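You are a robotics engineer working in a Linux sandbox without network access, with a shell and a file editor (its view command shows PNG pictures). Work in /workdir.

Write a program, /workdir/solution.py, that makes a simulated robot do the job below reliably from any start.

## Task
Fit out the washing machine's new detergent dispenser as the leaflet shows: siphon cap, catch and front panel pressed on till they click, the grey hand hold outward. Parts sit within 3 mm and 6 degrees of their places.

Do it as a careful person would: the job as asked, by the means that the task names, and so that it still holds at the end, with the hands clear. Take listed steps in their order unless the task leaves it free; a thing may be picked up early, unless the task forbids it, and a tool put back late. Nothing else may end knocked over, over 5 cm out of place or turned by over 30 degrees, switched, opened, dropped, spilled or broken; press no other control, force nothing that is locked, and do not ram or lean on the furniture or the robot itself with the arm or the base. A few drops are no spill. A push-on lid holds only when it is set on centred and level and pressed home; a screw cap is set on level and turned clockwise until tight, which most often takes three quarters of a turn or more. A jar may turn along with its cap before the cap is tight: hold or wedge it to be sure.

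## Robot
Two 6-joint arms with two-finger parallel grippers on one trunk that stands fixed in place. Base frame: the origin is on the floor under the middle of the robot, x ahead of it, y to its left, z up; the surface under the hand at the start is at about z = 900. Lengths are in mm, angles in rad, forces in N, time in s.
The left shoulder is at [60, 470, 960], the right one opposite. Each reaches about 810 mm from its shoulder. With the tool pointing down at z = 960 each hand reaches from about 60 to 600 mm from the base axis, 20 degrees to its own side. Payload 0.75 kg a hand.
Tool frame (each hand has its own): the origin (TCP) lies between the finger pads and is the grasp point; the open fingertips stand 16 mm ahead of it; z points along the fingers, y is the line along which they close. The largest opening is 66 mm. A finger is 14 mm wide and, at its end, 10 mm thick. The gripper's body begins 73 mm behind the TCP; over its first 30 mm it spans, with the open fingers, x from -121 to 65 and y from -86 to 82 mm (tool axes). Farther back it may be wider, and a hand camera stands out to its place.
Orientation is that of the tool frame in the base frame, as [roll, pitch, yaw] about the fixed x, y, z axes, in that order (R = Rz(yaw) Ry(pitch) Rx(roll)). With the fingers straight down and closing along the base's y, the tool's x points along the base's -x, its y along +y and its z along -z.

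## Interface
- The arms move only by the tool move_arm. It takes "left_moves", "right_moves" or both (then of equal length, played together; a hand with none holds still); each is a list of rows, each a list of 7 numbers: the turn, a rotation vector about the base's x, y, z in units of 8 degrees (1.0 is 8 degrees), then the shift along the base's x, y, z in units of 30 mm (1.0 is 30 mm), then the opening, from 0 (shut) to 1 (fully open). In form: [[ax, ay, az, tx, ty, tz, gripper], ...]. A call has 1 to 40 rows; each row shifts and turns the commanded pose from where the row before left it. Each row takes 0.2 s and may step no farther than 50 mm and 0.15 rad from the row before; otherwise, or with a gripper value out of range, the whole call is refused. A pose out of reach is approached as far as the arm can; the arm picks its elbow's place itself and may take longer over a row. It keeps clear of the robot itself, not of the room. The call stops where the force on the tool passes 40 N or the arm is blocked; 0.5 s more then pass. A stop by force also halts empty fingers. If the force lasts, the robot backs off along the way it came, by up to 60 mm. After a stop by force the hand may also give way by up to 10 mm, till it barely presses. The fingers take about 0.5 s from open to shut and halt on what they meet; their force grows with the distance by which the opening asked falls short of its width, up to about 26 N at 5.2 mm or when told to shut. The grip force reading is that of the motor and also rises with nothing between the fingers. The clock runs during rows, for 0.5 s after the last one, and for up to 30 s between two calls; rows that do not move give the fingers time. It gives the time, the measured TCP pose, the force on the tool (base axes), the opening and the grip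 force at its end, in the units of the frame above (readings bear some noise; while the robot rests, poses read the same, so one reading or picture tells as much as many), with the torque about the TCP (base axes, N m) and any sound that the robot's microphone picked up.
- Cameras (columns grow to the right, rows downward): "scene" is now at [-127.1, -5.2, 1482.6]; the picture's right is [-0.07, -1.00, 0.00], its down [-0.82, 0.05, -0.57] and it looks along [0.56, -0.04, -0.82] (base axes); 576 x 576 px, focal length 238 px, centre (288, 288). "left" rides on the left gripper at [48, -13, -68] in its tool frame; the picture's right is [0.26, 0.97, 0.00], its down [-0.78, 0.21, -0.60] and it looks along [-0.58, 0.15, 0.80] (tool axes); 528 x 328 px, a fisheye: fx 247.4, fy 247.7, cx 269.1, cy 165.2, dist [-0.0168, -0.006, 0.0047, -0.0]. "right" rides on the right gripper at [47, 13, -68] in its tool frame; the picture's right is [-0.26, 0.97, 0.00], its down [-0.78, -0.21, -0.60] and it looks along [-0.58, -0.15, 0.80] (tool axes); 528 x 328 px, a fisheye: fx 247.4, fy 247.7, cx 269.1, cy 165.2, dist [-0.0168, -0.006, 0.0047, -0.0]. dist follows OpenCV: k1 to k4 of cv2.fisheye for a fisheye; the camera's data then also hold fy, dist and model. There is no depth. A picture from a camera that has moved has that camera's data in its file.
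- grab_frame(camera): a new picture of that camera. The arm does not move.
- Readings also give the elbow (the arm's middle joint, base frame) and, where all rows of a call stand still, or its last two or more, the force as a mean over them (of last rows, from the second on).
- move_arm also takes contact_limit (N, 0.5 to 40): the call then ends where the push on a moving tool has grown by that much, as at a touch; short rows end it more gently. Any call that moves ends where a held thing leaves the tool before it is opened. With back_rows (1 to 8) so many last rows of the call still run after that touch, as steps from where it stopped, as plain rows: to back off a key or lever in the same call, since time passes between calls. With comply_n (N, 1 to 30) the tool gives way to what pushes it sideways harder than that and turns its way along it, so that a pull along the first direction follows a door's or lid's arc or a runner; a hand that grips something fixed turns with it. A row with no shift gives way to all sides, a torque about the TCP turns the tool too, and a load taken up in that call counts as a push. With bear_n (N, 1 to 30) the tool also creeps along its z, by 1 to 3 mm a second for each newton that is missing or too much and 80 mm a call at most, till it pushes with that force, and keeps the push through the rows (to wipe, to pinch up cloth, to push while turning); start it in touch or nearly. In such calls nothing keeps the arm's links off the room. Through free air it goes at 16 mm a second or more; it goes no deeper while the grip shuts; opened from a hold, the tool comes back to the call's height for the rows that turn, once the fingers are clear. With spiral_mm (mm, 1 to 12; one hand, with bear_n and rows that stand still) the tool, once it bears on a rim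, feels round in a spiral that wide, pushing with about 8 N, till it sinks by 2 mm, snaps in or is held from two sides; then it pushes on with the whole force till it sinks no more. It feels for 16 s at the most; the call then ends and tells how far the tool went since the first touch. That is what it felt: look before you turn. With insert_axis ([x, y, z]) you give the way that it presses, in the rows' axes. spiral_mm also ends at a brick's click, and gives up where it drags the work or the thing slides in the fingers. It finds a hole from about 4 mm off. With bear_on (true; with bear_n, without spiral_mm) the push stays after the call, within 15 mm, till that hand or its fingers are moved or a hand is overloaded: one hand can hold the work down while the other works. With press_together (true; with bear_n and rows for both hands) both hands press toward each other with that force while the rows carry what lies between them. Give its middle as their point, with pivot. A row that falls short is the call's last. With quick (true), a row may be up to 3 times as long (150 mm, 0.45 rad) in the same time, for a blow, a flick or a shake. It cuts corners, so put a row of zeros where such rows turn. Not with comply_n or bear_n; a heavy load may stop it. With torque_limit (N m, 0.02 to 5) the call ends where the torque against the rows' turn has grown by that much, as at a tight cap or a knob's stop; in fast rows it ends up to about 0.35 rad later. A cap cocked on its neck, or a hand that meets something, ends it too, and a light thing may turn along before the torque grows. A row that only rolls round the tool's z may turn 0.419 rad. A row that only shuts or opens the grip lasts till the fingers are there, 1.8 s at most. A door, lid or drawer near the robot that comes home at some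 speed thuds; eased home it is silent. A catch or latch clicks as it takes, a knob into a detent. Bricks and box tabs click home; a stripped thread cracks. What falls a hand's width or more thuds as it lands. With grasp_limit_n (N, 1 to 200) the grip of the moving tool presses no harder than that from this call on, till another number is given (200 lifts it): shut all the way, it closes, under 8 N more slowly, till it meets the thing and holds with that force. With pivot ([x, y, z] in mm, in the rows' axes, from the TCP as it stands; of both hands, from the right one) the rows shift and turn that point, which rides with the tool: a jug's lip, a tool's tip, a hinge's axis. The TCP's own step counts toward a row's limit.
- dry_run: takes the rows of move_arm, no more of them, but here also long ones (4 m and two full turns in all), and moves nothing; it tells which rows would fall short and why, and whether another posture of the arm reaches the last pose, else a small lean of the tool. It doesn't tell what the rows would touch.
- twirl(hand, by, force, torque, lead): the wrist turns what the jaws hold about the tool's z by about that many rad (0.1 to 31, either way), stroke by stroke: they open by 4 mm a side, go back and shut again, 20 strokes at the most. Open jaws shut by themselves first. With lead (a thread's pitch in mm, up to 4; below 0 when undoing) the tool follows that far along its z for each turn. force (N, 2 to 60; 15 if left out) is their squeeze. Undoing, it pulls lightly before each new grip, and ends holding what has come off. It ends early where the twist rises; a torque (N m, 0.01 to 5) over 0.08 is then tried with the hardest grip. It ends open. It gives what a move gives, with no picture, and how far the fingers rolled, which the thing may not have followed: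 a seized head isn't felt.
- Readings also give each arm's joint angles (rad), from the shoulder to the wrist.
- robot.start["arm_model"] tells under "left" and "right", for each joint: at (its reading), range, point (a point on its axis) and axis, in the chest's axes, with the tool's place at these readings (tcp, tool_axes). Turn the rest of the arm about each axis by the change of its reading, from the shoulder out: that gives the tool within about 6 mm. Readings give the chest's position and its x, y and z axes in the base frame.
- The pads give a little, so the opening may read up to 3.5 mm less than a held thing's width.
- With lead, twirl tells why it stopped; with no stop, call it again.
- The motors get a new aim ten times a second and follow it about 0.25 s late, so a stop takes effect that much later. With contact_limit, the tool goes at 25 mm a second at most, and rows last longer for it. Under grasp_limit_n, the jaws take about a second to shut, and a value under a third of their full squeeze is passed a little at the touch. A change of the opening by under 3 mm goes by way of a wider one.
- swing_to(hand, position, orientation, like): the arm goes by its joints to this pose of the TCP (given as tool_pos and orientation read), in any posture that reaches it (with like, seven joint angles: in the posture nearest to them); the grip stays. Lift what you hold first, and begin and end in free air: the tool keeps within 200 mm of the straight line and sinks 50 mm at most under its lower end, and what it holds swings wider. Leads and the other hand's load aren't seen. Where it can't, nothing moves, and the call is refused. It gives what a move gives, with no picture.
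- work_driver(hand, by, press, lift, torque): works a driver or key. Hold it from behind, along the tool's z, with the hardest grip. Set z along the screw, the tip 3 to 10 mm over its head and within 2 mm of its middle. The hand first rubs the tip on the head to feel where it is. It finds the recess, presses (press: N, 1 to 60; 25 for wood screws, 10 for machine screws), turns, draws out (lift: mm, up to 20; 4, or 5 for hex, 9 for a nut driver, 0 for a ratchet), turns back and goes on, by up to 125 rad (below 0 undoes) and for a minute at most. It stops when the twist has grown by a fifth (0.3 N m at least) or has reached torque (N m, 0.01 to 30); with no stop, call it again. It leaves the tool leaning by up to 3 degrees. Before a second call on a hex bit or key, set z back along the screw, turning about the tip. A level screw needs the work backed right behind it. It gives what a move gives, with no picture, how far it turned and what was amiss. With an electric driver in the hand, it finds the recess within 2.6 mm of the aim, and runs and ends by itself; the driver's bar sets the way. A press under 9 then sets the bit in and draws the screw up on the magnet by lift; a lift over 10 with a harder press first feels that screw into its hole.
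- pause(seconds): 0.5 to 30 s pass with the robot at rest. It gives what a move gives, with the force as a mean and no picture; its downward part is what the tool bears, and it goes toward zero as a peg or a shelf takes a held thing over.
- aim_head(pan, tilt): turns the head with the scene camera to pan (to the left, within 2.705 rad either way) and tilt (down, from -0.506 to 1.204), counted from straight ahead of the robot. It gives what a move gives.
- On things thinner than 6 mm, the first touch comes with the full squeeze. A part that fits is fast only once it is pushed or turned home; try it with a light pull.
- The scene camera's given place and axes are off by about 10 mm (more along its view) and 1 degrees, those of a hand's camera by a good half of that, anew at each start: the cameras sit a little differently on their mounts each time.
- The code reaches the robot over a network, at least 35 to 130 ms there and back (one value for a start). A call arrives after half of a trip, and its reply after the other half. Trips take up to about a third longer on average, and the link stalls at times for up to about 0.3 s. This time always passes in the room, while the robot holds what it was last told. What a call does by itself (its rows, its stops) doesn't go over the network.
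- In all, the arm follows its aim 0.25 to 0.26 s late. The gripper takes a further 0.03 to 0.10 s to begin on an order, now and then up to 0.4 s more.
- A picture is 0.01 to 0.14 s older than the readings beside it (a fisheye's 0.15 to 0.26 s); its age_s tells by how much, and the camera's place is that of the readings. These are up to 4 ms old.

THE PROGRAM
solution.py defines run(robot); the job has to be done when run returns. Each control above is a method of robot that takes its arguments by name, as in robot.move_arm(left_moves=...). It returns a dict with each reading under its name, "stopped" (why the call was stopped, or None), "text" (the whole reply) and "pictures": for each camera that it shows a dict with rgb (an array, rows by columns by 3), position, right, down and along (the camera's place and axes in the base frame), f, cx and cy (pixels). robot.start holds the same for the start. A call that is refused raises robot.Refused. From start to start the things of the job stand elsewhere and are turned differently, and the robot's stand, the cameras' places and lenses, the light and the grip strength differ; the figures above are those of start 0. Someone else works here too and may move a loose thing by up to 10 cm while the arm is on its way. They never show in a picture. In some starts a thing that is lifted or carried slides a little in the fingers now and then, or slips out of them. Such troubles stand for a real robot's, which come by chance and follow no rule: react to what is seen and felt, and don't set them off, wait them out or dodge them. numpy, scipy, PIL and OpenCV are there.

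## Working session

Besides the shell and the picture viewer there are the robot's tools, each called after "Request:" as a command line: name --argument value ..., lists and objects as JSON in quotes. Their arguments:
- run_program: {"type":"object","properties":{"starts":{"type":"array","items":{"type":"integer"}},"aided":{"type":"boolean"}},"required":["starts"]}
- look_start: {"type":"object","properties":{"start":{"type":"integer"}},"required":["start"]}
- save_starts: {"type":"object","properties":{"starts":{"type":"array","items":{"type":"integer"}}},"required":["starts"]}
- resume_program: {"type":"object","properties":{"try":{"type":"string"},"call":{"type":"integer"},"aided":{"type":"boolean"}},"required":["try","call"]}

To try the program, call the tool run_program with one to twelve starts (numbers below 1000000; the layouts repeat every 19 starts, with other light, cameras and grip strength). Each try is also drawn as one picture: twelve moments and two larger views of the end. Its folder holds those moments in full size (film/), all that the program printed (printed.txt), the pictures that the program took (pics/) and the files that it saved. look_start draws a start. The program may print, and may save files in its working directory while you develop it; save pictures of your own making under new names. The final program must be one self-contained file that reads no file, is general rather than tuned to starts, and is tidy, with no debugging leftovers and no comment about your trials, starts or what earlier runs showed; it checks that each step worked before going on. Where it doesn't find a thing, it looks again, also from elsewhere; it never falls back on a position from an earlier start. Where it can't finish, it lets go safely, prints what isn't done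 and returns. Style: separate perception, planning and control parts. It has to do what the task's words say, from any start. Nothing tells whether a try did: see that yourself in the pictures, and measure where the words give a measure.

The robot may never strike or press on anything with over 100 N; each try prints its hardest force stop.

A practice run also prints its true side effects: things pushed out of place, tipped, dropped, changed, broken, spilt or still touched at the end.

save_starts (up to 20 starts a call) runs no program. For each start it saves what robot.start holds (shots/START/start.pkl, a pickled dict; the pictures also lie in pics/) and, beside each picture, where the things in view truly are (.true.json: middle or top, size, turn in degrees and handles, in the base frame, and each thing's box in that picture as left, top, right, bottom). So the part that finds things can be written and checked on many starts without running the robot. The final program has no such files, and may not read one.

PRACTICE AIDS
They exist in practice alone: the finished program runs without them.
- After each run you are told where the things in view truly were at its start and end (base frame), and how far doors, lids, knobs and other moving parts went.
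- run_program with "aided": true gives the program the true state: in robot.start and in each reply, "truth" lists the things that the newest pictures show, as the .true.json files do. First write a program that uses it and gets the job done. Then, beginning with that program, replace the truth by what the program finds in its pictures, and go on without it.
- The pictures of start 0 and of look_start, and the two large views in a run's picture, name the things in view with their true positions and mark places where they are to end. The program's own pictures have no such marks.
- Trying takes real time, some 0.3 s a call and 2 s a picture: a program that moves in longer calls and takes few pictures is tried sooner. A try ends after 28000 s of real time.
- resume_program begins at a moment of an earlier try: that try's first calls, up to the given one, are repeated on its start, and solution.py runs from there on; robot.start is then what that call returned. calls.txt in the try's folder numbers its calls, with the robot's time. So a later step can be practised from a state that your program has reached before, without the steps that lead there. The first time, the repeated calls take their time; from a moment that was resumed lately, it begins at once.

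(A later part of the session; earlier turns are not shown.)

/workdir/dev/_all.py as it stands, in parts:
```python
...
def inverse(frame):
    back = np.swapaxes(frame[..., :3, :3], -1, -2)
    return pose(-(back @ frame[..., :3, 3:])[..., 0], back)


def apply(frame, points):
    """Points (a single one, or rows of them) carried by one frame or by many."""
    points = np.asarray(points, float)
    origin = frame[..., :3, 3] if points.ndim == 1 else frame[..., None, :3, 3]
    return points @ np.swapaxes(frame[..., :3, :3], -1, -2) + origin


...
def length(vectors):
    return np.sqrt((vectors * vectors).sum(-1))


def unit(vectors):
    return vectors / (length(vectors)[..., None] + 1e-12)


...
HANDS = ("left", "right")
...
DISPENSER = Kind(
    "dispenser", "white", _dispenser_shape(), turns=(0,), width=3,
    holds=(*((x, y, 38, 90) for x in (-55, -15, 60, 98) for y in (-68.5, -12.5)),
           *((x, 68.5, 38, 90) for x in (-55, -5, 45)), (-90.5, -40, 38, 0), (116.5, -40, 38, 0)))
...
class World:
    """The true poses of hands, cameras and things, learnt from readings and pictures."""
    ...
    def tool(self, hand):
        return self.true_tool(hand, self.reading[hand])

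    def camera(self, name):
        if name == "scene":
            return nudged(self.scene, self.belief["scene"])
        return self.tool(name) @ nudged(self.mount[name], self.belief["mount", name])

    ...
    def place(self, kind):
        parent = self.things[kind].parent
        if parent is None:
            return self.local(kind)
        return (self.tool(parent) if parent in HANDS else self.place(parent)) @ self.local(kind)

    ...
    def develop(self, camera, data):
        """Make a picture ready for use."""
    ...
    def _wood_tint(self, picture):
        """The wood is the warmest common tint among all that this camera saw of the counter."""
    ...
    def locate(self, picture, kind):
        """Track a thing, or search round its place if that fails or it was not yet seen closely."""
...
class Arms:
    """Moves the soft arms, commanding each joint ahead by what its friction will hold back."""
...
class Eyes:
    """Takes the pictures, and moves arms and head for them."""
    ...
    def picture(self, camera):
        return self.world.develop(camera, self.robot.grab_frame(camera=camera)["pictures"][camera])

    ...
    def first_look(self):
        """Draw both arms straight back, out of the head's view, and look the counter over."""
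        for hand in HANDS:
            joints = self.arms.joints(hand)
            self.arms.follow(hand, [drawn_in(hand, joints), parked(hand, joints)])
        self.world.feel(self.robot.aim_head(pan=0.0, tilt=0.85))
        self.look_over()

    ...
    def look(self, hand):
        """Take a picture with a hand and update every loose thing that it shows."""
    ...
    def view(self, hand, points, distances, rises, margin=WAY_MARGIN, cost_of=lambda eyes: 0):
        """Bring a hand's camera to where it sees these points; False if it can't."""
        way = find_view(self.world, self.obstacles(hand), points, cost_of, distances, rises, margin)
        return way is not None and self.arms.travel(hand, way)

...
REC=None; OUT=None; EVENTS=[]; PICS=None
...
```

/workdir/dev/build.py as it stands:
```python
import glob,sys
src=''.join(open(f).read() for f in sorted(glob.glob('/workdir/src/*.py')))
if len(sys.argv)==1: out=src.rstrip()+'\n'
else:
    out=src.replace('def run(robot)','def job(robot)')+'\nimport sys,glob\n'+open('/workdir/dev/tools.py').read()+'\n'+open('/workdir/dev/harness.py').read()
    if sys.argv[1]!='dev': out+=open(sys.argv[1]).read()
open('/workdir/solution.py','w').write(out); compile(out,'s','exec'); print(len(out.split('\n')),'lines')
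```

View /workdir/view/a.png

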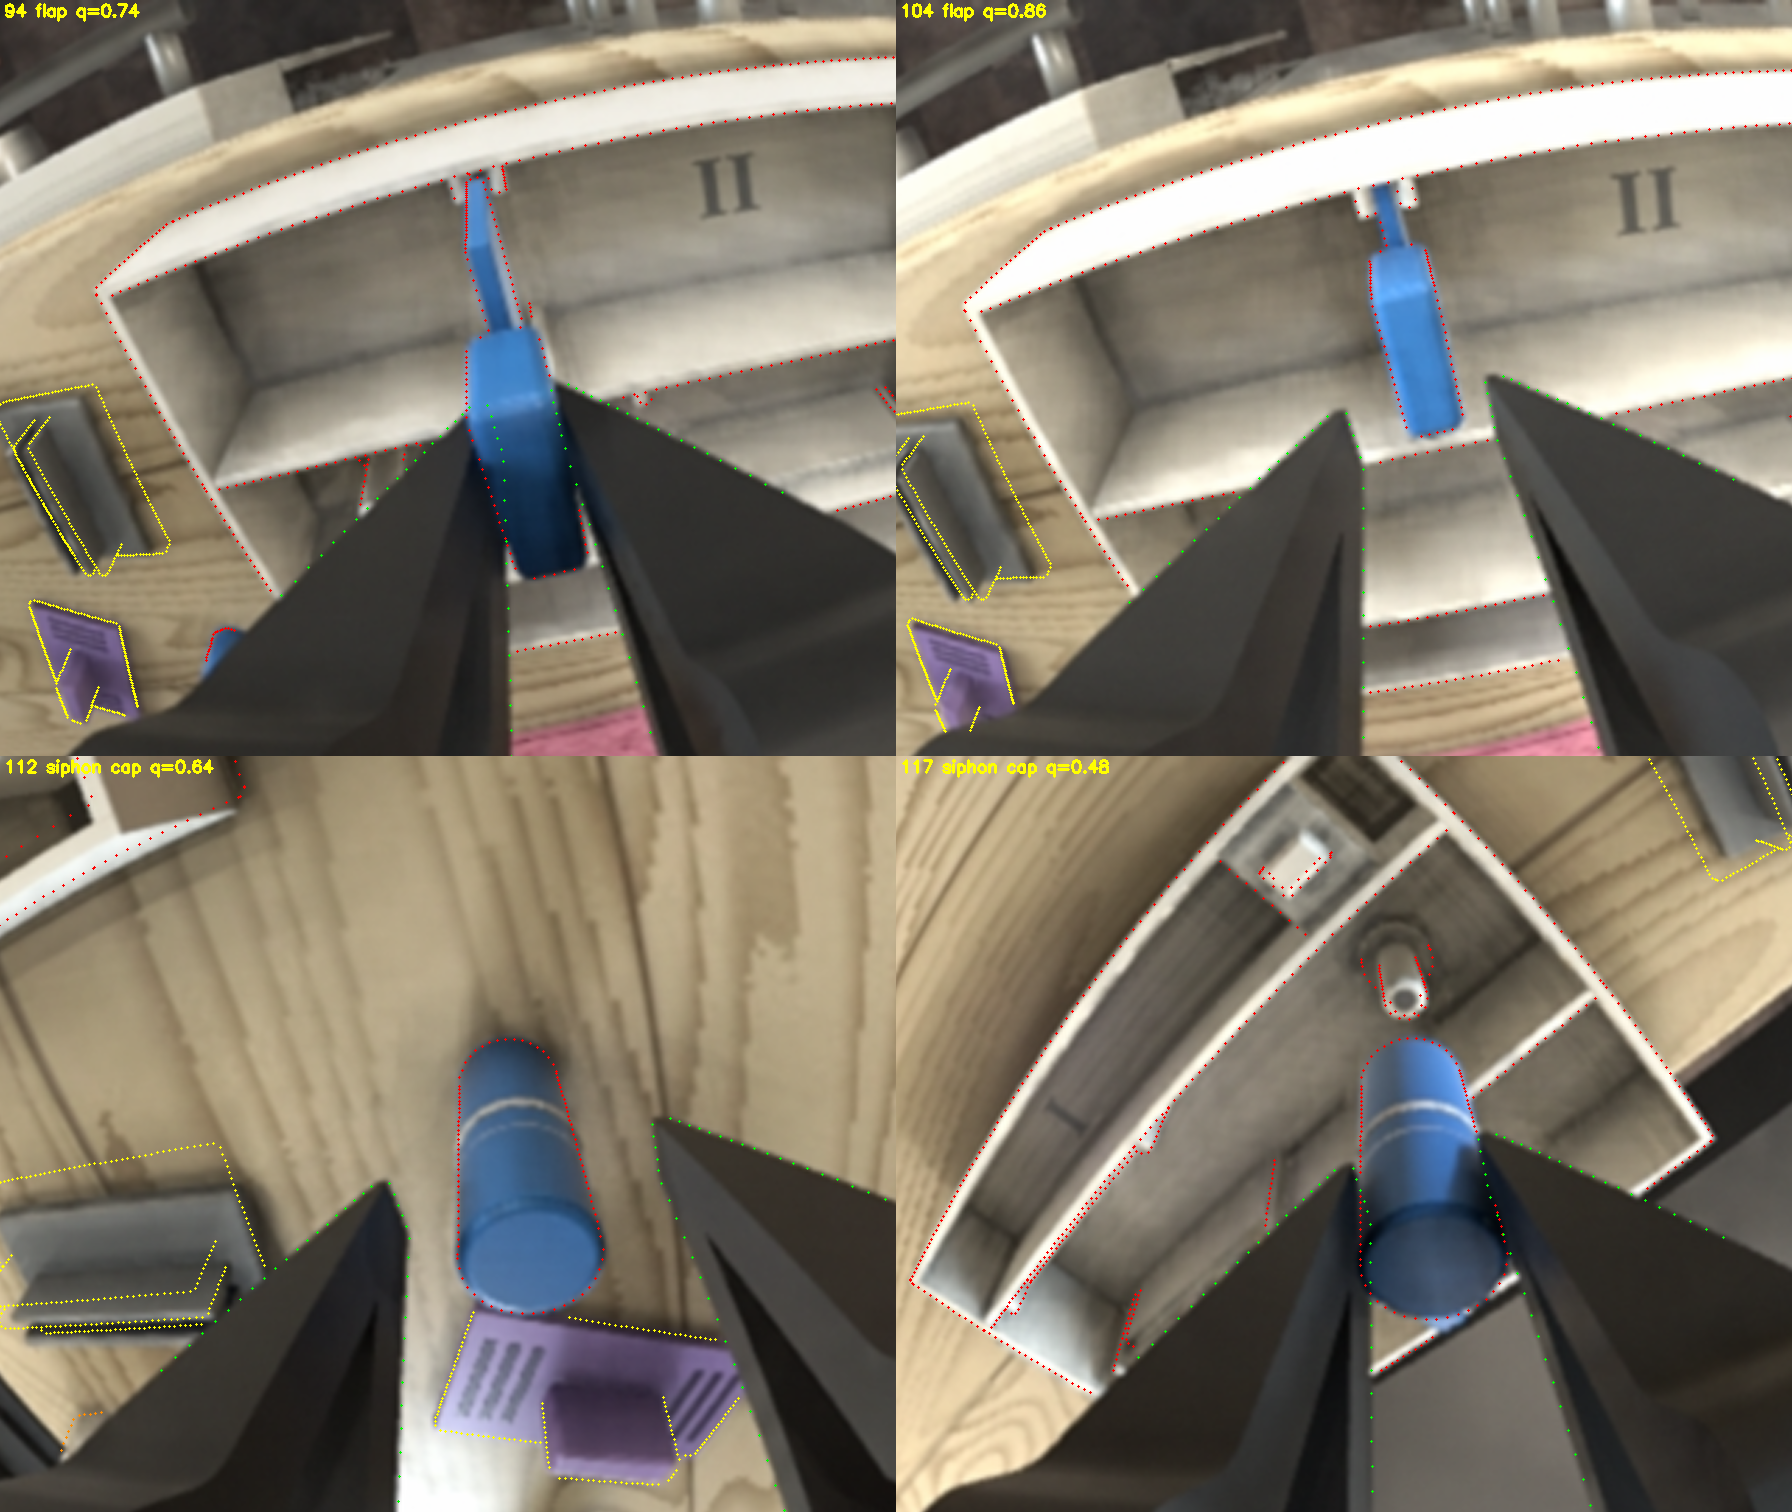

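```bash
cd /workdir && cat > dev/job5.py <<'E'
def job(robot):
    world=World(robot.start); arms=Arms(robot,world); eyes=Eyes(robot,world,arms); data=[]
    for h in HANDS: world.develop(h,robot.start['pictures'][h])
    eyes.first_look(); kind=DISPENSER
    eyes.view('left',apply(world.place(kind),kind.shape.balls[:,:3]),(240,280),(55,65),margin=40); eyes.look('left')
    for spot in ((85,35,42),(-107,0,20),(33,-40,42),(-33,13,35)):
        mid=apply(world.place(kind),spot); pts=mid+np.random.default_rng(0).normal(0,12,(20,3)); used=[]
        for rises in ((30,40),(30,40),(45,55),(45,55),(45,55),(70,80))[::1 if abs(spot[0])>50 else 2]:
            def cost(e):
                d=unit((e-mid)); c=length(e-mid)/100
                for u in used: c=c+3*np.exp(-(length(d-u)/0.6)**2)
                return c
            if not eyes.view('left',pts,(130,150,175,200),rises,margin=15,cost_of=cost): continue
            pic=eyes.picture('left'); n=REC.n
            if not world.locate(pic,kind): continue
            used.append(unit(world.camera('left')[:3,3]-mid))
            data.append((spot,n,inverse(world.camera('left'))@world.place(kind),world._wood_tint(pic),inverse(world.camera('left'))@world.tool('left')))
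    pickle.dump(data,open('views.pkl','wb'))
E
python3 dev/build.py dev/job5.py
```

```text
1869 lines
```

Request:
run_program --starts '[8,29]' --aided true

```text
start 8: the program ran to its end; ended at 134 s after 42 calls; force stops 0; side effects: none; picture: runs/011_start8/film.png
truly, at the start (base frame, mm): white detergent dispenser middle [432.0, 278.0, 925.0], turned -9.0 degrees; blue liquid flap middle [509.0, -309.0, 936.0], turned -107.0 degrees; purple softener cover middle [463.0, -214.0, 914.0], turned 93.0 degrees; blue siphon cap middle [455.0, -122.0, 926.0], turned -121.0 degrees; green release catch middle [317.0, -97.0, 911.0], turned -83.0 degrees; dispenser front panel middle [456.0, 48.0, 934.0], turned 32.0 degrees; oven mode dial middle [249.0, -260.0, 798.0], turned to 0.0 degrees (shut 0.0, open 270.0); flap stand middle [509.0, -309.0, 911.0], turned -107.0 degrees; floor spray bottle head middle [639.0, 267.0, 1036.0], turned -78.0 degrees; floor spray bottle trigger middle [632.0, 297.0, 1114.0], turned to -0.0 degrees (shut 0.0, open 20.0); top drawer middle [506.0, 135.0, 772.0], slid to 0.0 (shut 0.0, open 475.0); floor spray bottle middle [640.0, 260.0, 1003.0], turned -78.0 degrees; sponge middle [630.0, -270.0, 916.0]
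truly, at the end (base frame, mm): white detergent dispenser middle [432.0, 278.0, 925.0], turned -9.0 degrees; blue liquid flap middle [509.0, -309.0, 936.0], turned -107.0 degrees; purple softener cover middle [463.0, -214.0, 914.0], turned 93.0 degrees; blue siphon cap middle [455.0, -122.0, 926.0], turned -121.0 degrees; green release catch middle [317.0, -97.0, 911.0], turned -83.0 degrees; dispenser front panel middle [456.0, 48.0, 934.0], turned 32.0 degrees; floor spray bottle middle [640.0, 260.0, 1003.0], turned -78.0 degrees; floor spray bottle trigger middle [632.0, 297.0, 1114.0], turned to -0.0 degrees (shut 0.0, open 20.0); floor spray bottle head middle [639.0, 267.0, 1036.0], turned -78.0 degrees; leaflet middle [412.0, 631.0, 1033.0], turned -88.0 degrees; top drawer middle [506.0, 135.0, 772.0], slid to 0.0 (shut 0.0, open 475.0); oven temperature dial middle [249.0, -600.0, 798.0], turned to 0.0 degrees (shut 0.0, open 260.0); spare mop pad middle [615.0, 647.0, 905.0]; oven mode dial middle [249.0, -260.0, 798.0], turned to 0.0 degrees (shut 0.0, open 270.0); second drawer middle [506.0, 135.0, 630.0], slid to 0.0 (shut 0.0, open 475.0); flap stand middle [509.0, -309.0, 911.0], turned -107.0 degrees
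truly, parts that move: oven mode dial turns from 0 (shut) to 270 (open) degrees: 0 at the start, 0 to 0 on the way, 0 at the end; floor spray bottle trigger turns from 0 (shut) to 20 (open) degrees: -0 at the start, -0 to -0 on the way, -0 at the end; top drawer slides from 0 (shut) to 475 (open) mm: 0 at the start, 0 to 0 on the way, 0 at the end; oven temperature dial turns from 0 (shut) to 260 (open) degrees: 0 at the start, 0 to 0 on the way, 0 at the end; second drawer slides from 0 (shut) to 475 (open) mm: 0 at the start, 0 to 0 on the way, 0 at the end
cpu 35

start 29: the program ran to its end; ended at 139 s after 43 calls; force stops 0; side effects: none; picture: runs/011_start29/film.png
truly, at the start (base frame, mm): white detergent dispenser middle [439.0, 248.0, 925.0], turned 124.0 degrees; blue liquid flap middle [519.0, -318.0, 936.0], turned -58.0 degrees; purple softener cover middle [424.0, 64.0, 914.0], turned 9.0 degrees; blue siphon cap middle [318.0, 2.0, 926.0], turned -5.0 degrees; green release catch middle [404.0, -169.0, 911.0], turned -111.0 degrees; dispenser front panel middle [456.0, -30.0, 934.0], turned -67.0 degrees; floor spray bottle head middle [639.0, 267.0, 1036.0], turned -78.0 degrees; floor spray bottle trigger middle [632.0, 297.0, 1114.0], turned to -0.0 degrees (shut 0.0, open 20.0); flap stand middle [519.0, -318.0, 911.0], turned -58.0 degrees; floor spray bottle middle [640.0, 260.0, 1003.0], turned -78.0 degrees; oven temperature dial middle [249.0, -600.0, 798.0], turned to 0.0 degrees (shut 0.0, open 260.0); top drawer middle [506.0, 135.0, 772.0], slid to 0.0 (shut 0.0, open 475.0); teaspoon middle [615.0, -560.0, 907.0], turned 82.0 degrees; oven mode dial middle [249.0, -260.0, 798.0], turned to 0.0 degrees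 (shut 0.0, open 270.0)
truly, at the end (base frame, mm): white detergent dispenser middle [439.0, 248.0, 925.0], turned 124.0 degrees; blue liquid flap middle [519.0, -318.0, 936.0], turned -58.0 degrees; purple softener cover middle [424.0, 64.0, 914.0], turned 9.0 degrees; blue siphon cap middle [318.0, 2.0, 926.0], turned -5.0 degrees; green release catch middle [404.0, -169.0, 911.0], turned -111.0 degrees; dispenser front panel middle [456.0, -30.0, 934.0], turned -67.0 degrees; floor spray bottle middle [640.0, 260.0, 1003.0], turned -78.0 degrees; top drawer middle [506.0, 135.0, 772.0], slid to 0.0 (shut 0.0, open 475.0); floor spray bottle head middle [639.0, 267.0, 1036.0], turned -78.0 degrees; oven temperature dial middle [249.0, -600.0, 798.0], turned to 0.0 degrees (shut 0.0, open 260.0); second drawer middle [506.0, 135.0, 630.0], slid to 0.0 (shut 0.0, open 475.0); microfibre cloth middle [700.0, -30.0, 906.0]; leaflet middle [417.0, 647.0, 1033.0], turned -89.0 degrees; oven mode dial middle [249.0, -260.0, 798.0], turned to 0.0 degrees (shut 0.0, open 270.0); spare mop pad middle [615.0, 647.0, 905.0]; flap stand middle [519.0, -318.0, 911.0], turned -58.0 degrees
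truly, parts that move: floor spray bottle trigger turns from 0 (shut) to 20 (open) degrees: -0 at the start, -0 to -0 on the way, -0 at the end; oven temperature dial turns from 0 (shut) to 260 (open) degrees: 0 at the start, 0 to 0 on the way, 0 at the end; top drawer slides from 0 (shut) to 475 (open) mm: 0 at the start, 0 to 0 on the way, 0 at the end; oven mode dial turns from 0 (shut) to 270 (open) degrees: 0 at the start, 0 to 0 on the way, 0 at the end; second drawer slides from 0 (shut) to 475 (open) mm: 0 at the start, 0 to 0 on the way, 0 at the end
cpu 37
```

```bash
cd /workdir; ls; ls src dev; wc -l src/*.py; ls tries 2>/dev/null | tail -30
```

```text
dev
old
pics
runs
shots
solution.py
src
start0
view
dev:
_all.py
ba.py
ba2.py
build.py
c1.py
core.py
crop.py
disp_ba2.pkl
disp_views.pkl
g1.py
g10.py
g11.py
g12.py
g13.py
g14.py
g2.py
g3.py
g4.py
g5.py
g6.py
g7.py
g8.py
g9.py
geo0.py
harness.py
job1.py
job1r.py
job2r.py
job3.py
job4.py
job5.py
k1.py
k2.py
m1.py
m2.py
maps.py
p1.py
p2.py
par.sh
parts.py
poses.pkl
replay.py
sheet.py
summ.py
t1.py
t2.py
tab.py
tools.py
v1.py
vis0.py
xlib.py
z1.py

src:
a_geometry.py
b_robot.py
c_things.py
d_pictures.py
e_world.py
f_counter.py
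g_motion.py
h_task.py
i_arms.py
j_skills.py
k_hands.py
  246 src/a_geometry.py
  126 src/b_robot.py
   64 src/c_things.py
  243 src/d_pictures.py
  298 src/e_world.py
   45 src/f_counter.py
  137 src/g_motion.py
  284 src/h_task.py
  102 src/i_arms.py
   90 src/j_skills.py
  110 src/k_hands.py
 1745 total
```

```bash
cd /workdir; cat src/a_geometry.py src/b_robot.py src/c_things.py
```

```text
"""Fit out a detergent dispenser with its flap, siphon cap, cover, catch and front panel.

Lengths are in mm and angles in rad. A pose is a 4 x 4 matrix, in the base frame
unless its name says otherwise; a step is a shift and a rotation vector. The file
has four parts: geometry, perception, planning and control.
"""
import functools
import itertools
from dataclasses import dataclass, replace

import cv2
import numpy as np
from scipy.ndimage import distance_transform_edt
from scipy.sparse.csgraph import dijkstra
from scipy.spatial import ConvexHull
from scipy.spatial.transform import Rotation

# =============================================================================
# Geometry: poses and shapes
# =============================================================================
X, Y, Z = np.eye(3)
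DEG = np.pi / 180
COUNTER = 900.0


def turn(vector):
    return cv2.Rodrigues(np.asarray(vector, float))[0]


def pose(position=(0, 0, 0), rotation=np.eye(3)):
    position = np.asarray(position, float)
    result = np.zeros(np.broadcast_shapes(position.shape[:-1], rotation.shape[:-2]) + (4, 4))
    result[..., :3, :3], result[..., :3, 3], result[..., 3, 3] = rotation, position, 1
    return result


def about(axis, angle):
    """Rotation matrices about a unit axis, for any array of angles."""
    angle = np.asarray(angle, float)[..., None, None]
    cross = np.cross(np.eye(3), axis)
    return np.eye(3) + np.sin(angle) * cross + (1 - np.cos(angle)) * (cross @ cross)


def on_counter(x, y, yaw):
    x, y, yaw = np.broadcast_arrays(x, y, yaw)
    return pose(np.stack([x, y, np.full(x.shape, COUNTER)], -1), about(Z, yaw))


def inverse(frame):
    back = np.swapaxes(frame[..., :3, :3], -1, -2)
    return pose(-(back @ frame[..., :3, 3:])[..., 0], back)


def apply(frame, points):
    """Points (a single one, or rows of them) carried by one frame or by many."""
    points = np.asarray(points, float)
    origin = frame[..., :3, 3] if points.ndim == 1 else frame[..., None, :3, 3]
    return points @ np.swapaxes(frame[..., :3, :3], -1, -2) + origin


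def nudged(frame, step):
    """The frame shifted by step[:3] and turned about its own origin by step[3:]."""
    return pose(frame[:3, 3] + step[:3], turn(step[3:]) @ frame[:3, :3])


def step_between(start, end):
    rotation = Rotation.from_matrix(end[:3, :3] @ start[:3, :3].T)
    return np.r_[end[:3, 3] - start[:3, 3], rotation.as_rotvec()]


def between(start, end, count):
    """So many poses on the straight way from start to end, both included."""
    step = step_between(start, end)
    return np.array([nudged(start, step * share) for share in np.linspace(0, 1, count)])


def shifted(frame, shift):
    return pose(frame[..., :3, 3] + shift, frame[..., :3, :3])


def yaw_of(frame):
    return np.arctan2(frame[..., 1, 0], frame[..., 0, 0])


def wrapped(angle):
    return (angle + np.pi) % (2 * np.pi) - np.pi


def length(vectors):
    return np.sqrt((vectors * vectors).sum(-1))


def unit(vectors):
    return vectors / (length(vectors)[..., None] + 1e-12)


def spread(shift, angle):
    """Covariance of a pose from the standard deviations of its shift and turn."""
    return np.diag(np.r_[np.broadcast_to(shift, 3), np.broadcast_to(angle, 3)] ** 2)


def turned_spread(covariance, frame):
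    both = np.kron(np.eye(2), frame[:3, :3])
    return both @ covariance @ both.T


@dataclass
class Edges:
    """Points on the outlines of a shape, as one eye sees them."""
    point: np.ndarray
    tangent: np.ndarray
    inward: np.ndarray
    outermost: np.ndarray  # nothing of the shape lies behind it
    of_top: np.ndarray  # it bounds a face that looks up

    def __len__(self):
        return len(self.point)

    def __getitem__(self, chosen):
        return Edges(*(column[chosen] for column in vars(self).values()))


class Shape:
    """A union of boxes (x0, x1, y0, y1, z0, z1, rounding) and upright
    cylinders (x, y, radius, z0, z1, rounding)."""

    def __init__(self, boxes=(), cylinders=(), spacing=1.5):
        self.boxes = np.array(boxes, float).reshape(-1, 7)
        self.cylinders = np.array(cylinders, float).reshape(-1, 6)
        self.spacing = spacing
        self.low, self.high = self.boxes[:, 0:6:2], self.boxes[:, 1:6:2]
        rows = [edge for box in self.boxes for edge in self._box_edges(box)]
        rows += [edge for cylinder in self.cylinders for edge in self._rims(cylinder)]
        point, tangent, first, second, rounding = (np.concatenate(a) for a in zip(*rows))
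        keep = np.all([self.distance(point + 0.3 * (a * first + b * second)) > 0
                       for a, b in ((1, -1), (-1, 1), (1, 1))], axis=0)
        self.point, self.tangent, self.first, self.second, self.rounding = (
            a[keep] for a in (point, tangent, first, second, rounding))
        self.bounds = np.array([self.point.min(0), self.point.max(0)])
        self.middle = self.bounds.mean(0)
        self.radius = length(self.bounds[1] - self.middle)
        self.corners = np.array(list(itertools.product(*self.bounds.T)))
        self.outline = self.point[ConvexHull(self.point).vertices]
        self.balls = np.pad(self.samples(int(12 + self.radius / 2)), ((0, 0), (0, 1)))

    def _stations(self, start, end):
        count = max(1, round((end - start) / self.spacing))
        return start + (np.arange(count) + 0.5) * (end - start) / count

    def _box_edges(self, box):
        limits, rounding = box[:6].reshape(3, 2), box[6]
        for along, (a, b) in enumerate(((1, 2), (2, 0), (0, 1))):
            stations = self._stations(limits[along, 0] + rounding, limits[along, 1] - rounding)
            for i, j in itertools.product((0, 1), repeat=2):
                point = np.zeros((len(stations), 3))
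                point[:, along], point[:, a], point[:, b] = stations, limits[a, i], limits[b, j]
                axes = np.eye(3)[[along, a, b]] * [[1], [2 * i - 1], [2 * j - 1]]
                yield (point, *(np.tile(axis, (len(point), 1)) for axis in axes),
                       np.full(len(point), rounding))

    def _rims(self, cylinder):
        x, y, radius, bottom, top, rounding = cylinder
        angle = self._stations(0, 2 * np.pi * radius) / radius
        outward = np.c_[np.cos(angle), np.sin(angle), 0 * angle]
        for height, side in ((bottom, -1), (top, 1)):
            yield (outward * radius + (x, y, height), np.cross(Z, outward), outward,
                   np.tile(side * Z, (len(angle), 1)), np.full(len(angle), rounding))

    def samples(self, count, inset=0.0):
        """So many points on the edges, far apart, drawn into the shape by inset."""
        chosen, gap = [], length(self.point - self.middle)
        for _ in range(count):
            chosen.append(gap.argmax())
            distance = length(self.point - self.point[chosen[-1]])
            gap = np.minimum(gap, distance) if len(chosen) > 1 else distance
        return (self.point - inset * (self.first + self.second))[chosen]

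    def distance(self, points):
        """How far the points lie outside the shape (below zero inside)."""
        points = points[:, None]
        x, y, radius, bottom, top, _ = self.cylinders.T
        radial = np.hypot(points[..., 0] - x, points[..., 1] - y) - radius
        axial = np.maximum(bottom - points[..., 2], points[..., 2] - top)
        beyond = np.concatenate([np.maximum(self.low - points, points - self.high),
                                 np.stack([radial, axial, np.full_like(axial, -1e3)], -1)], 1)
        return (length(np.maximum(beyond, 0)) + np.minimum(beyond.max(-1), 0)).min(1)

    def crosses(self, starts, ends, margin=0.0):
        """Which of the straight lines from starts to ends pass through the shape."""
        ray = ends - starts
        ray[np.abs(ray) < 1e-9] = 1e-9
        a = (self.low - margin - starts[:, None]) / ray[:, None]
        b = (self.high + margin - starts[:, None]) / ray[:, None]
        enter, leave = np.minimum(a, b).max(-1), np.maximum(a, b).min(-1)
        crossed = (np.maximum(enter, 0) < np.minimum(leave, 1)).any(1)
        for x, y, radius, bottom, top, _ in self.cylinders:
            offset, flat = starts[:, :2] - (x, y), ray[:, :2]
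            caps = (np.array([bottom - margin, top + margin]) - starts[:, 2:]) / ray[:, 2:]
            first, last = np.maximum(caps.min(1), 0), np.minimum(caps.max(1), 1)
            nearest = np.clip(-(offset * flat).sum(1) / (flat * flat).sum(1), first, last)
            crossed |= (first < last) & (length(offset + nearest[:, None] * flat) < radius + margin)
        return crossed

    def _outlines(self, eye):
        """All outlines for an eye, hidden ones too, and beside each a point just outside."""
        sight = unit(eye - self.point)
        faces_1, faces_2 = (sight * self.first).sum(1) > 0, (sight * self.second).sum(1) > 0
        corner = self.first + self.second
        across = unit(np.cross(self.tangent, sight))
        across *= np.sign((across * corner).sum(1))[:, None]
        of_top = np.where(faces_1, self.first[:, 2], self.second[:, 2]) > 0.5
        columns = (self.point + self.rounding[:, None] * (across - corner), self.tangent, -across,
                   of_top, self.point + 0.2 * across)
        rows = [[column[faces_1 != faces_2] for column in columns]]
        for x, y, radius, bottom, top, rounding in self.cylinders:
            height = self._stations(bottom + rounding, top - rounding)[:, None]
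            bearing = np.arctan2(eye[1] - y, eye[0] - x)
            opening = np.arccos(min(1, radius / np.hypot(eye[0] - x, eye[1] - y)))
            for angle in (bearing - opening, bearing + opening):
                outward = np.array([np.cos(angle), np.sin(angle), 0]) + 0 * height
                side = outward * radius + (x, y, 0) + height * Z
                rows.append((side, Z + 0 * side, -outward, np.zeros(len(side), bool),
                             side + 0.2 * outward))
        return [np.concatenate(column) for column in zip(*rows)]

    def edges_from(self, eye):
        point, tangent, inward, of_top, beside = self._outlines(eye)
        behind = beside + unit(beside - eye) * 2 * self.radius
        edges = Edges(point, tangent, inward, ~self.crosses(beside, behind), of_top)
        return edges[~self.crosses(beside, eye + 0 * beside)]


class Hull:
    """The convex hull of some points."""

    def __init__(self, points):
        self.planes = np.unique(ConvexHull(points).equations.round(5), axis=0)

    def crosses(self, starts, ends, margin=0.0):
        normal, offset = self.planes[:, :3].T, self.planes[:, 3]
        outside, rate = starts @ normal + offset - margin, (ends - starts) @ normal
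        reach = -outside / np.where(np.abs(rate) < 1e-9, 1e-9, rate)
        enter = np.where(rate < 0, reach, 0).max(1)
        return np.maximum(enter, 0) < np.minimum(np.where(rate >= 0, reach, 1).min(1), 1)


# =============================================================================
# Geometry: the robot
# =============================================================================
HANDS = ("left", "right")
OTHER = {"left": "right", "right": "left"}
SHOULDER = {"left": np.array([60.0, 470.0, 960.0]), "right": np.array([60.0, -470.0, 960.0])}
UPPER_ARM, FOREARM, HAND_LENGTH = np.array([60.0, 0.0, 300.0]), 300.0, 200.0
JOINT_LOW = np.array([-1.6, -1.2, 0.50, -1.5, 0.30, -2.85])
JOINT_HIGH = np.array([1.6, 1.15, 2.85, 1.5, 2.10, 2.85])
FULLY_OPEN = 66.0
DOWN = np.diag([-1.0, 1.0, -1.0])
TIP_X = 2.7  # the middle of the fingertips, along the tool's x
PAD = np.array([2.0, 0.0, 9.0])  # where the fingers hold, in the tool frame


def chain(hand, joints):
    """Tool pose, elbow and wrist for one set of joint angles or for many."""
    q = np.moveaxis(np.asarray(joints, float), -1, 0)
    swing = about(Z, q[0])
    elbow = SHOULDER[hand] + swing @ about(Y, q[1]) @ UPPER_ARM
    forearm = swing @ about(Y, q[1] + q[2])
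    wrist = elbow + forearm[..., 2] * FOREARM
    rotation = forearm @ about(Z, q[3]) @ about(Y, q[4]) @ about(Z, q[5])
    return pose(wrist + rotation[..., 2] * HAND_LENGTH, rotation), elbow, wrist


def tool_at(hand, joints):
    return chain(hand, joints)[0]


def joints_for(hand, tool):
    """Elbow-up joint angles; for a pose out of reach the arm comes out straight."""
    wrist = tool[..., :3, 3] - tool[..., :3, 2] * HAND_LENGTH - SHOULDER[hand]
    upper, kink = length(UPPER_ARM), np.arctan2(UPPER_ARM[0], UPPER_ARM[2])
    cosine = (length(wrist) ** 2 - upper ** 2 - FOREARM ** 2) / (2 * upper * FOREARM)
    bend = np.arccos(np.clip(cosine, -1, 1))
    swing = np.arctan2(wrist[..., 1], wrist[..., 0])
    pitch = (np.arctan2(length(wrist[..., :2]), wrist[..., 2])
             - np.arctan2(FOREARM * np.sin(bend), upper + FOREARM * np.cos(bend)))
    rest = about(Y, -pitch - bend) @ about(Z, -swing) @ tool[..., :3, :3]
    return np.stack([swing, pitch - kink, bend + kink,
                     np.arctan2(rest[..., 1, 2], rest[..., 0, 2]),
                     np.arccos(np.clip(rest[..., 2, 2], -1, 1)),
                     np.arctan2(rest[..., 2, 1], -rest[..., 2, 0])], -1)


def room_in(joints):
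    """How far the joint nearest to the end of its working range is from it."""
    return np.minimum(joints - JOINT_LOW, JOINT_HIGH - joints).min(-1)


def jacobian(hand, joints):
    tools = tool_at(hand, joints + 1e-5 * np.eye(7, 6, -1))
    return np.array([step_between(tools[0], tool) for tool in tools[1:]]).T / 1e-5


def _finger_hulls():
    """One finger, with y counted outward from its pad."""
    wedge = [(x, y, 16) for x in (-4.85, 4.85) for y in (0, 2.3)]
    wedge += [(17, 5.4, -40), (16.3, 25, -39), (-26, 5.9, -45), (-26, 22, -45)]
    root = [(x, y, z) for x, z in ((17, -39), (-26, -44), (-33, -66), (17, -76), (-33, -76))
            for y in (0.097 * (16 - z), 27)]
    knuckle = [(14.5 + 10.5 * np.cos(a), y, 10.5 * np.sin(a) - 52)
               for a in np.arange(12) * np.pi / 6 for y in (6, 26.5)]
    return [Hull(np.array(points) + TIP_X * X) for points in (wedge, root, knuckle)]


FINGER = _finger_hulls()
HAND_BODY = Shape([(-45, 32, -88, 88, -108, -75, 0), (-123, -30, -30, 30, -130, -90, 0)],
                  [(0, 0, 42, -240, -100, 0)], spacing=20)


def hand_hides(points, eye, opening, margin, body=True):
    """Which points a hand hides from an eye, all in its tool frame."""
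    eye = eye + 0 * points
    hidden = HAND_BODY.crosses(points, eye, margin) if body else np.zeros(len(points), bool)
    for side, hull in itertools.product((-1, 1), FINGER):
        ends = [a * (1, side, 1) - opening / 2 * Y for a in (points, eye)]
        hidden |= hull.crosses(*ends, margin)
    return hidden


def finger_edges(opening):
    """The outlines of both fingers that their own camera sees."""
    rows = []
    for side in (-1, 1):
        corners = np.array([(4.85, 0, 16), (-4.85, 0, 16), (-26.06, 5.75, -45),
                            (4.85, 2.3, 16), (13.3, 19.09, -24.5)])
        corners = (corners + (TIP_X, opening / 2, 0)) * (1, side, 1)
        for a, b, inward, count in ((0, 1, -Z, 10), (3, 4, -side * Y, 40), (1, 2, X, 40)):
            share = (np.arange(count)[:, None] + 0.5) / count
            along = corners[b] - corners[a]
            rows.append((corners[a] + share * along, unit(along) + 0 * share, inward + 0 * share,
                         np.ones(count, bool), np.zeros(count, bool)))
    return Edges(*(np.concatenate(column) for column in zip(*rows)))


def hand_balls(opening):
    """Balls (x, y, z, radius) that fill a hand, in its tool frame."""
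    balls = []
    for z, radius in ((11, 5), (3, 5), (-5, 6), (-14, 7), (-26, 9), (-40, 12), (-58, 14)):
        front, back = max(7, 4.85 + 0.22 * (16 - z)), min(-7, -4.85 - 0.35 * (16 - z))
        y = opening / 2 + max(radius, 2.3 + 0.41 * (16 - max(z, -42)) - radius * 0.9)
        balls += [(x + TIP_X, side * y, z, radius) for side in (-1, 1)
                  for x in np.linspace(back + radius, front - radius, 2)]
    balls += [(x, y, -92, 22) for x in (-24, 12) for y in np.linspace(-68, 68, 5)]
    balls += [(46, 0, -90, 22), (-62, 0, -108, 28), (-98, 0, -108, 28)]
    balls += [(0, 0, z, 44) for z in (-135, -170, -205)]
    return np.array(balls, float)


def carried(frame, balls):
    """Balls (x, y, z, radius) carried by one frame or by many."""
    middles = apply(frame, balls[:, :3])
    return np.concatenate([middles, balls[:, 3:] + 0 * middles[..., :1]], -1)


def arm_balls(hand, joints, tool_balls):
    """Balls that fill an arm and what its tool carries, for each set of joint angles."""
    tool, elbow, wrist = chain(hand, joints)
    links = np.stack([a + (b - a) * share for a, b in ((SHOULDER[hand], elbow), (elbow, wrist))
                      for share in (0.3, 0.45, 0.6, 0.8, 1.0)], -2)
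    links = np.concatenate([links, np.full(links.shape[:-1] + (1,), 42.0)], -1)
    return np.concatenate([carried(tool, tool_balls), links], -2)


# =============================================================================
# Geometry: the things of the job
# =============================================================================
@dataclass(frozen=True, eq=False)
class Kind:
    """What is known of a thing beforehand. Its frame stands on the middle of its foot."""
    name: str
    colour: str
    shape: Shape
    holds: tuple = ()  # places for the pads: x, y, z and the way they close, in degrees from x
    width: float = 0.0  # between the pads
    turns: tuple = (0, 180)  # turns about its z, in degrees, that leave it the same
    seat: tuple = None  # its place in the dispenser's frame
    entry: float = 0.0  # how far over its seat it first meets the dispenser
    clicks: bool = False
    rest: float = 0.0  # how far over the counter it waits

    def __repr__(self):
        return self.name


def _dispenser_shape():
    boxes = [(-92, 118, -70, 70, 0, 3, 0), (-118, -91, -50, 50, 0, 5, 0)]
    boxes += [(x, x + 3, -70, 70, 0, 45, 0) for x in (-92, 115)]
    boxes += [(-92, 118, y, y + 3, 0, 45, 0) for y in (-70, -14, 37, 67)]
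    # Guide ribs for the flap, end ribs and ledges for the cover.
    boxes += [(x, x + 2.6, y, y + 6.5, 1, 44, 0) for x in (28.1, 35.3) for y in (-68, -19.5)]
    boxes += [(x, x + 2.5, y, y + 5, 1, 44, 0) for x in (-76.5, 8) for y in (-12, 33)]
    boxes += [(-73, 7, y, y + 4.8, 1, 31, 0) for y in (-12, 33.2)]
    # Block and post for the catch, tongue for the panel.
    boxes += [(76.5, 117, 39, 69, 1, 39, 0), (82, 94, 49.5, 57.5, 37, 49.5, 0),
              (83.5, 92.5, 51, 56, 39, 51, 0), (-110, -104, -30, 30, 1, 26, 1.2)]
    pipe = [(81, 13.2, 5, 1, 38.5, 0), (81, 13.2, 3.5, 1, 40, 0), (81, 13.2, 9.5, 1, 8.7, 0)]
    return Shape(boxes, pipe, spacing=2.5)


DISPENSER = Kind(
    "dispenser", "white", _dispenser_shape(), turns=(0,), width=3,
    holds=(*((x, y, 38, 90) for x in (-55, -15, 60, 98) for y in (-68.5, -12.5)),
           *((x, 68.5, 38, 90) for x in (-55, -5, 45)), (-90.5, -40, 38, 0), (116.5, -40, 38, 0)))
FLAP = Kind(
    "flap", "blue", Shape([(-1.5, 1.5, -26, 26, 0, 40, 0.3), (-5, 5, -14, 14, 39.5, 60, 1.5)]),
    holds=((0, 0, 50, 0),), width=10, seat=(33, -40.5, 3), entry=42, rest=6)
CAP = Kind(
    "siphon cap", "blue", Shape(cylinders=[(0, 0, 9, 0, 52, 1.5)]),
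    holds=((0, 0, 41, 0),), width=18, turns=tuple(range(0, 360, 30)),
    seat=(81, 13.2, 8.7), entry=31.3, clicks=True)
COVER = Kind(
    "cover", "purple", Shape([(-40, 40, -23, 23, 0, 4, 0.8), (-16, 16, -5, 5, 1, 28, 2)]),
    holds=((0, 0, 17, 90),), width=10, seat=(-33, 13, 31), entry=14)
CATCH = Kind(
    "catch", "green", Shape([(-10.5, 10.5, -8.4, 8.4, 0, 18.5, 0.3), (-17, 17, -8, 8, 18.2, 22.3, 0.9)]),
    holds=((0, 0, 16, 90),), width=17, seat=(88, 53.5, 39), entry=12, clicks=True)
PANEL = Kind(
    "front panel", "white", Shape([(-9.5, 9.5, -80, 80, 0, 67.7, 0.7), (-16.5, -8, -49, 49, 44, 60, 2.5)],
                                  spacing=2.5),
    holds=((-3.5, 0, 53, 0),), width=26, turns=(0,), seat=(-107, 0, 5), entry=21, clicks=True)
STAND = Kind(
    "flap stand", "white", Shape([(-22, 22, -35, 35, 0, 6, 0.5), (2, 5, -29, 29, 1, 22, 0.3),
                                  (-5, -2, -29, 29, 1, 22, 0.3)]))
PARTS = (FLAP, CAP, COVER, CATCH, PANEL)  # in the leaflet's order
KINDS = (DISPENSER, PANEL, COVER, CATCH, CAP, FLAP)  # the plainest to see first
```

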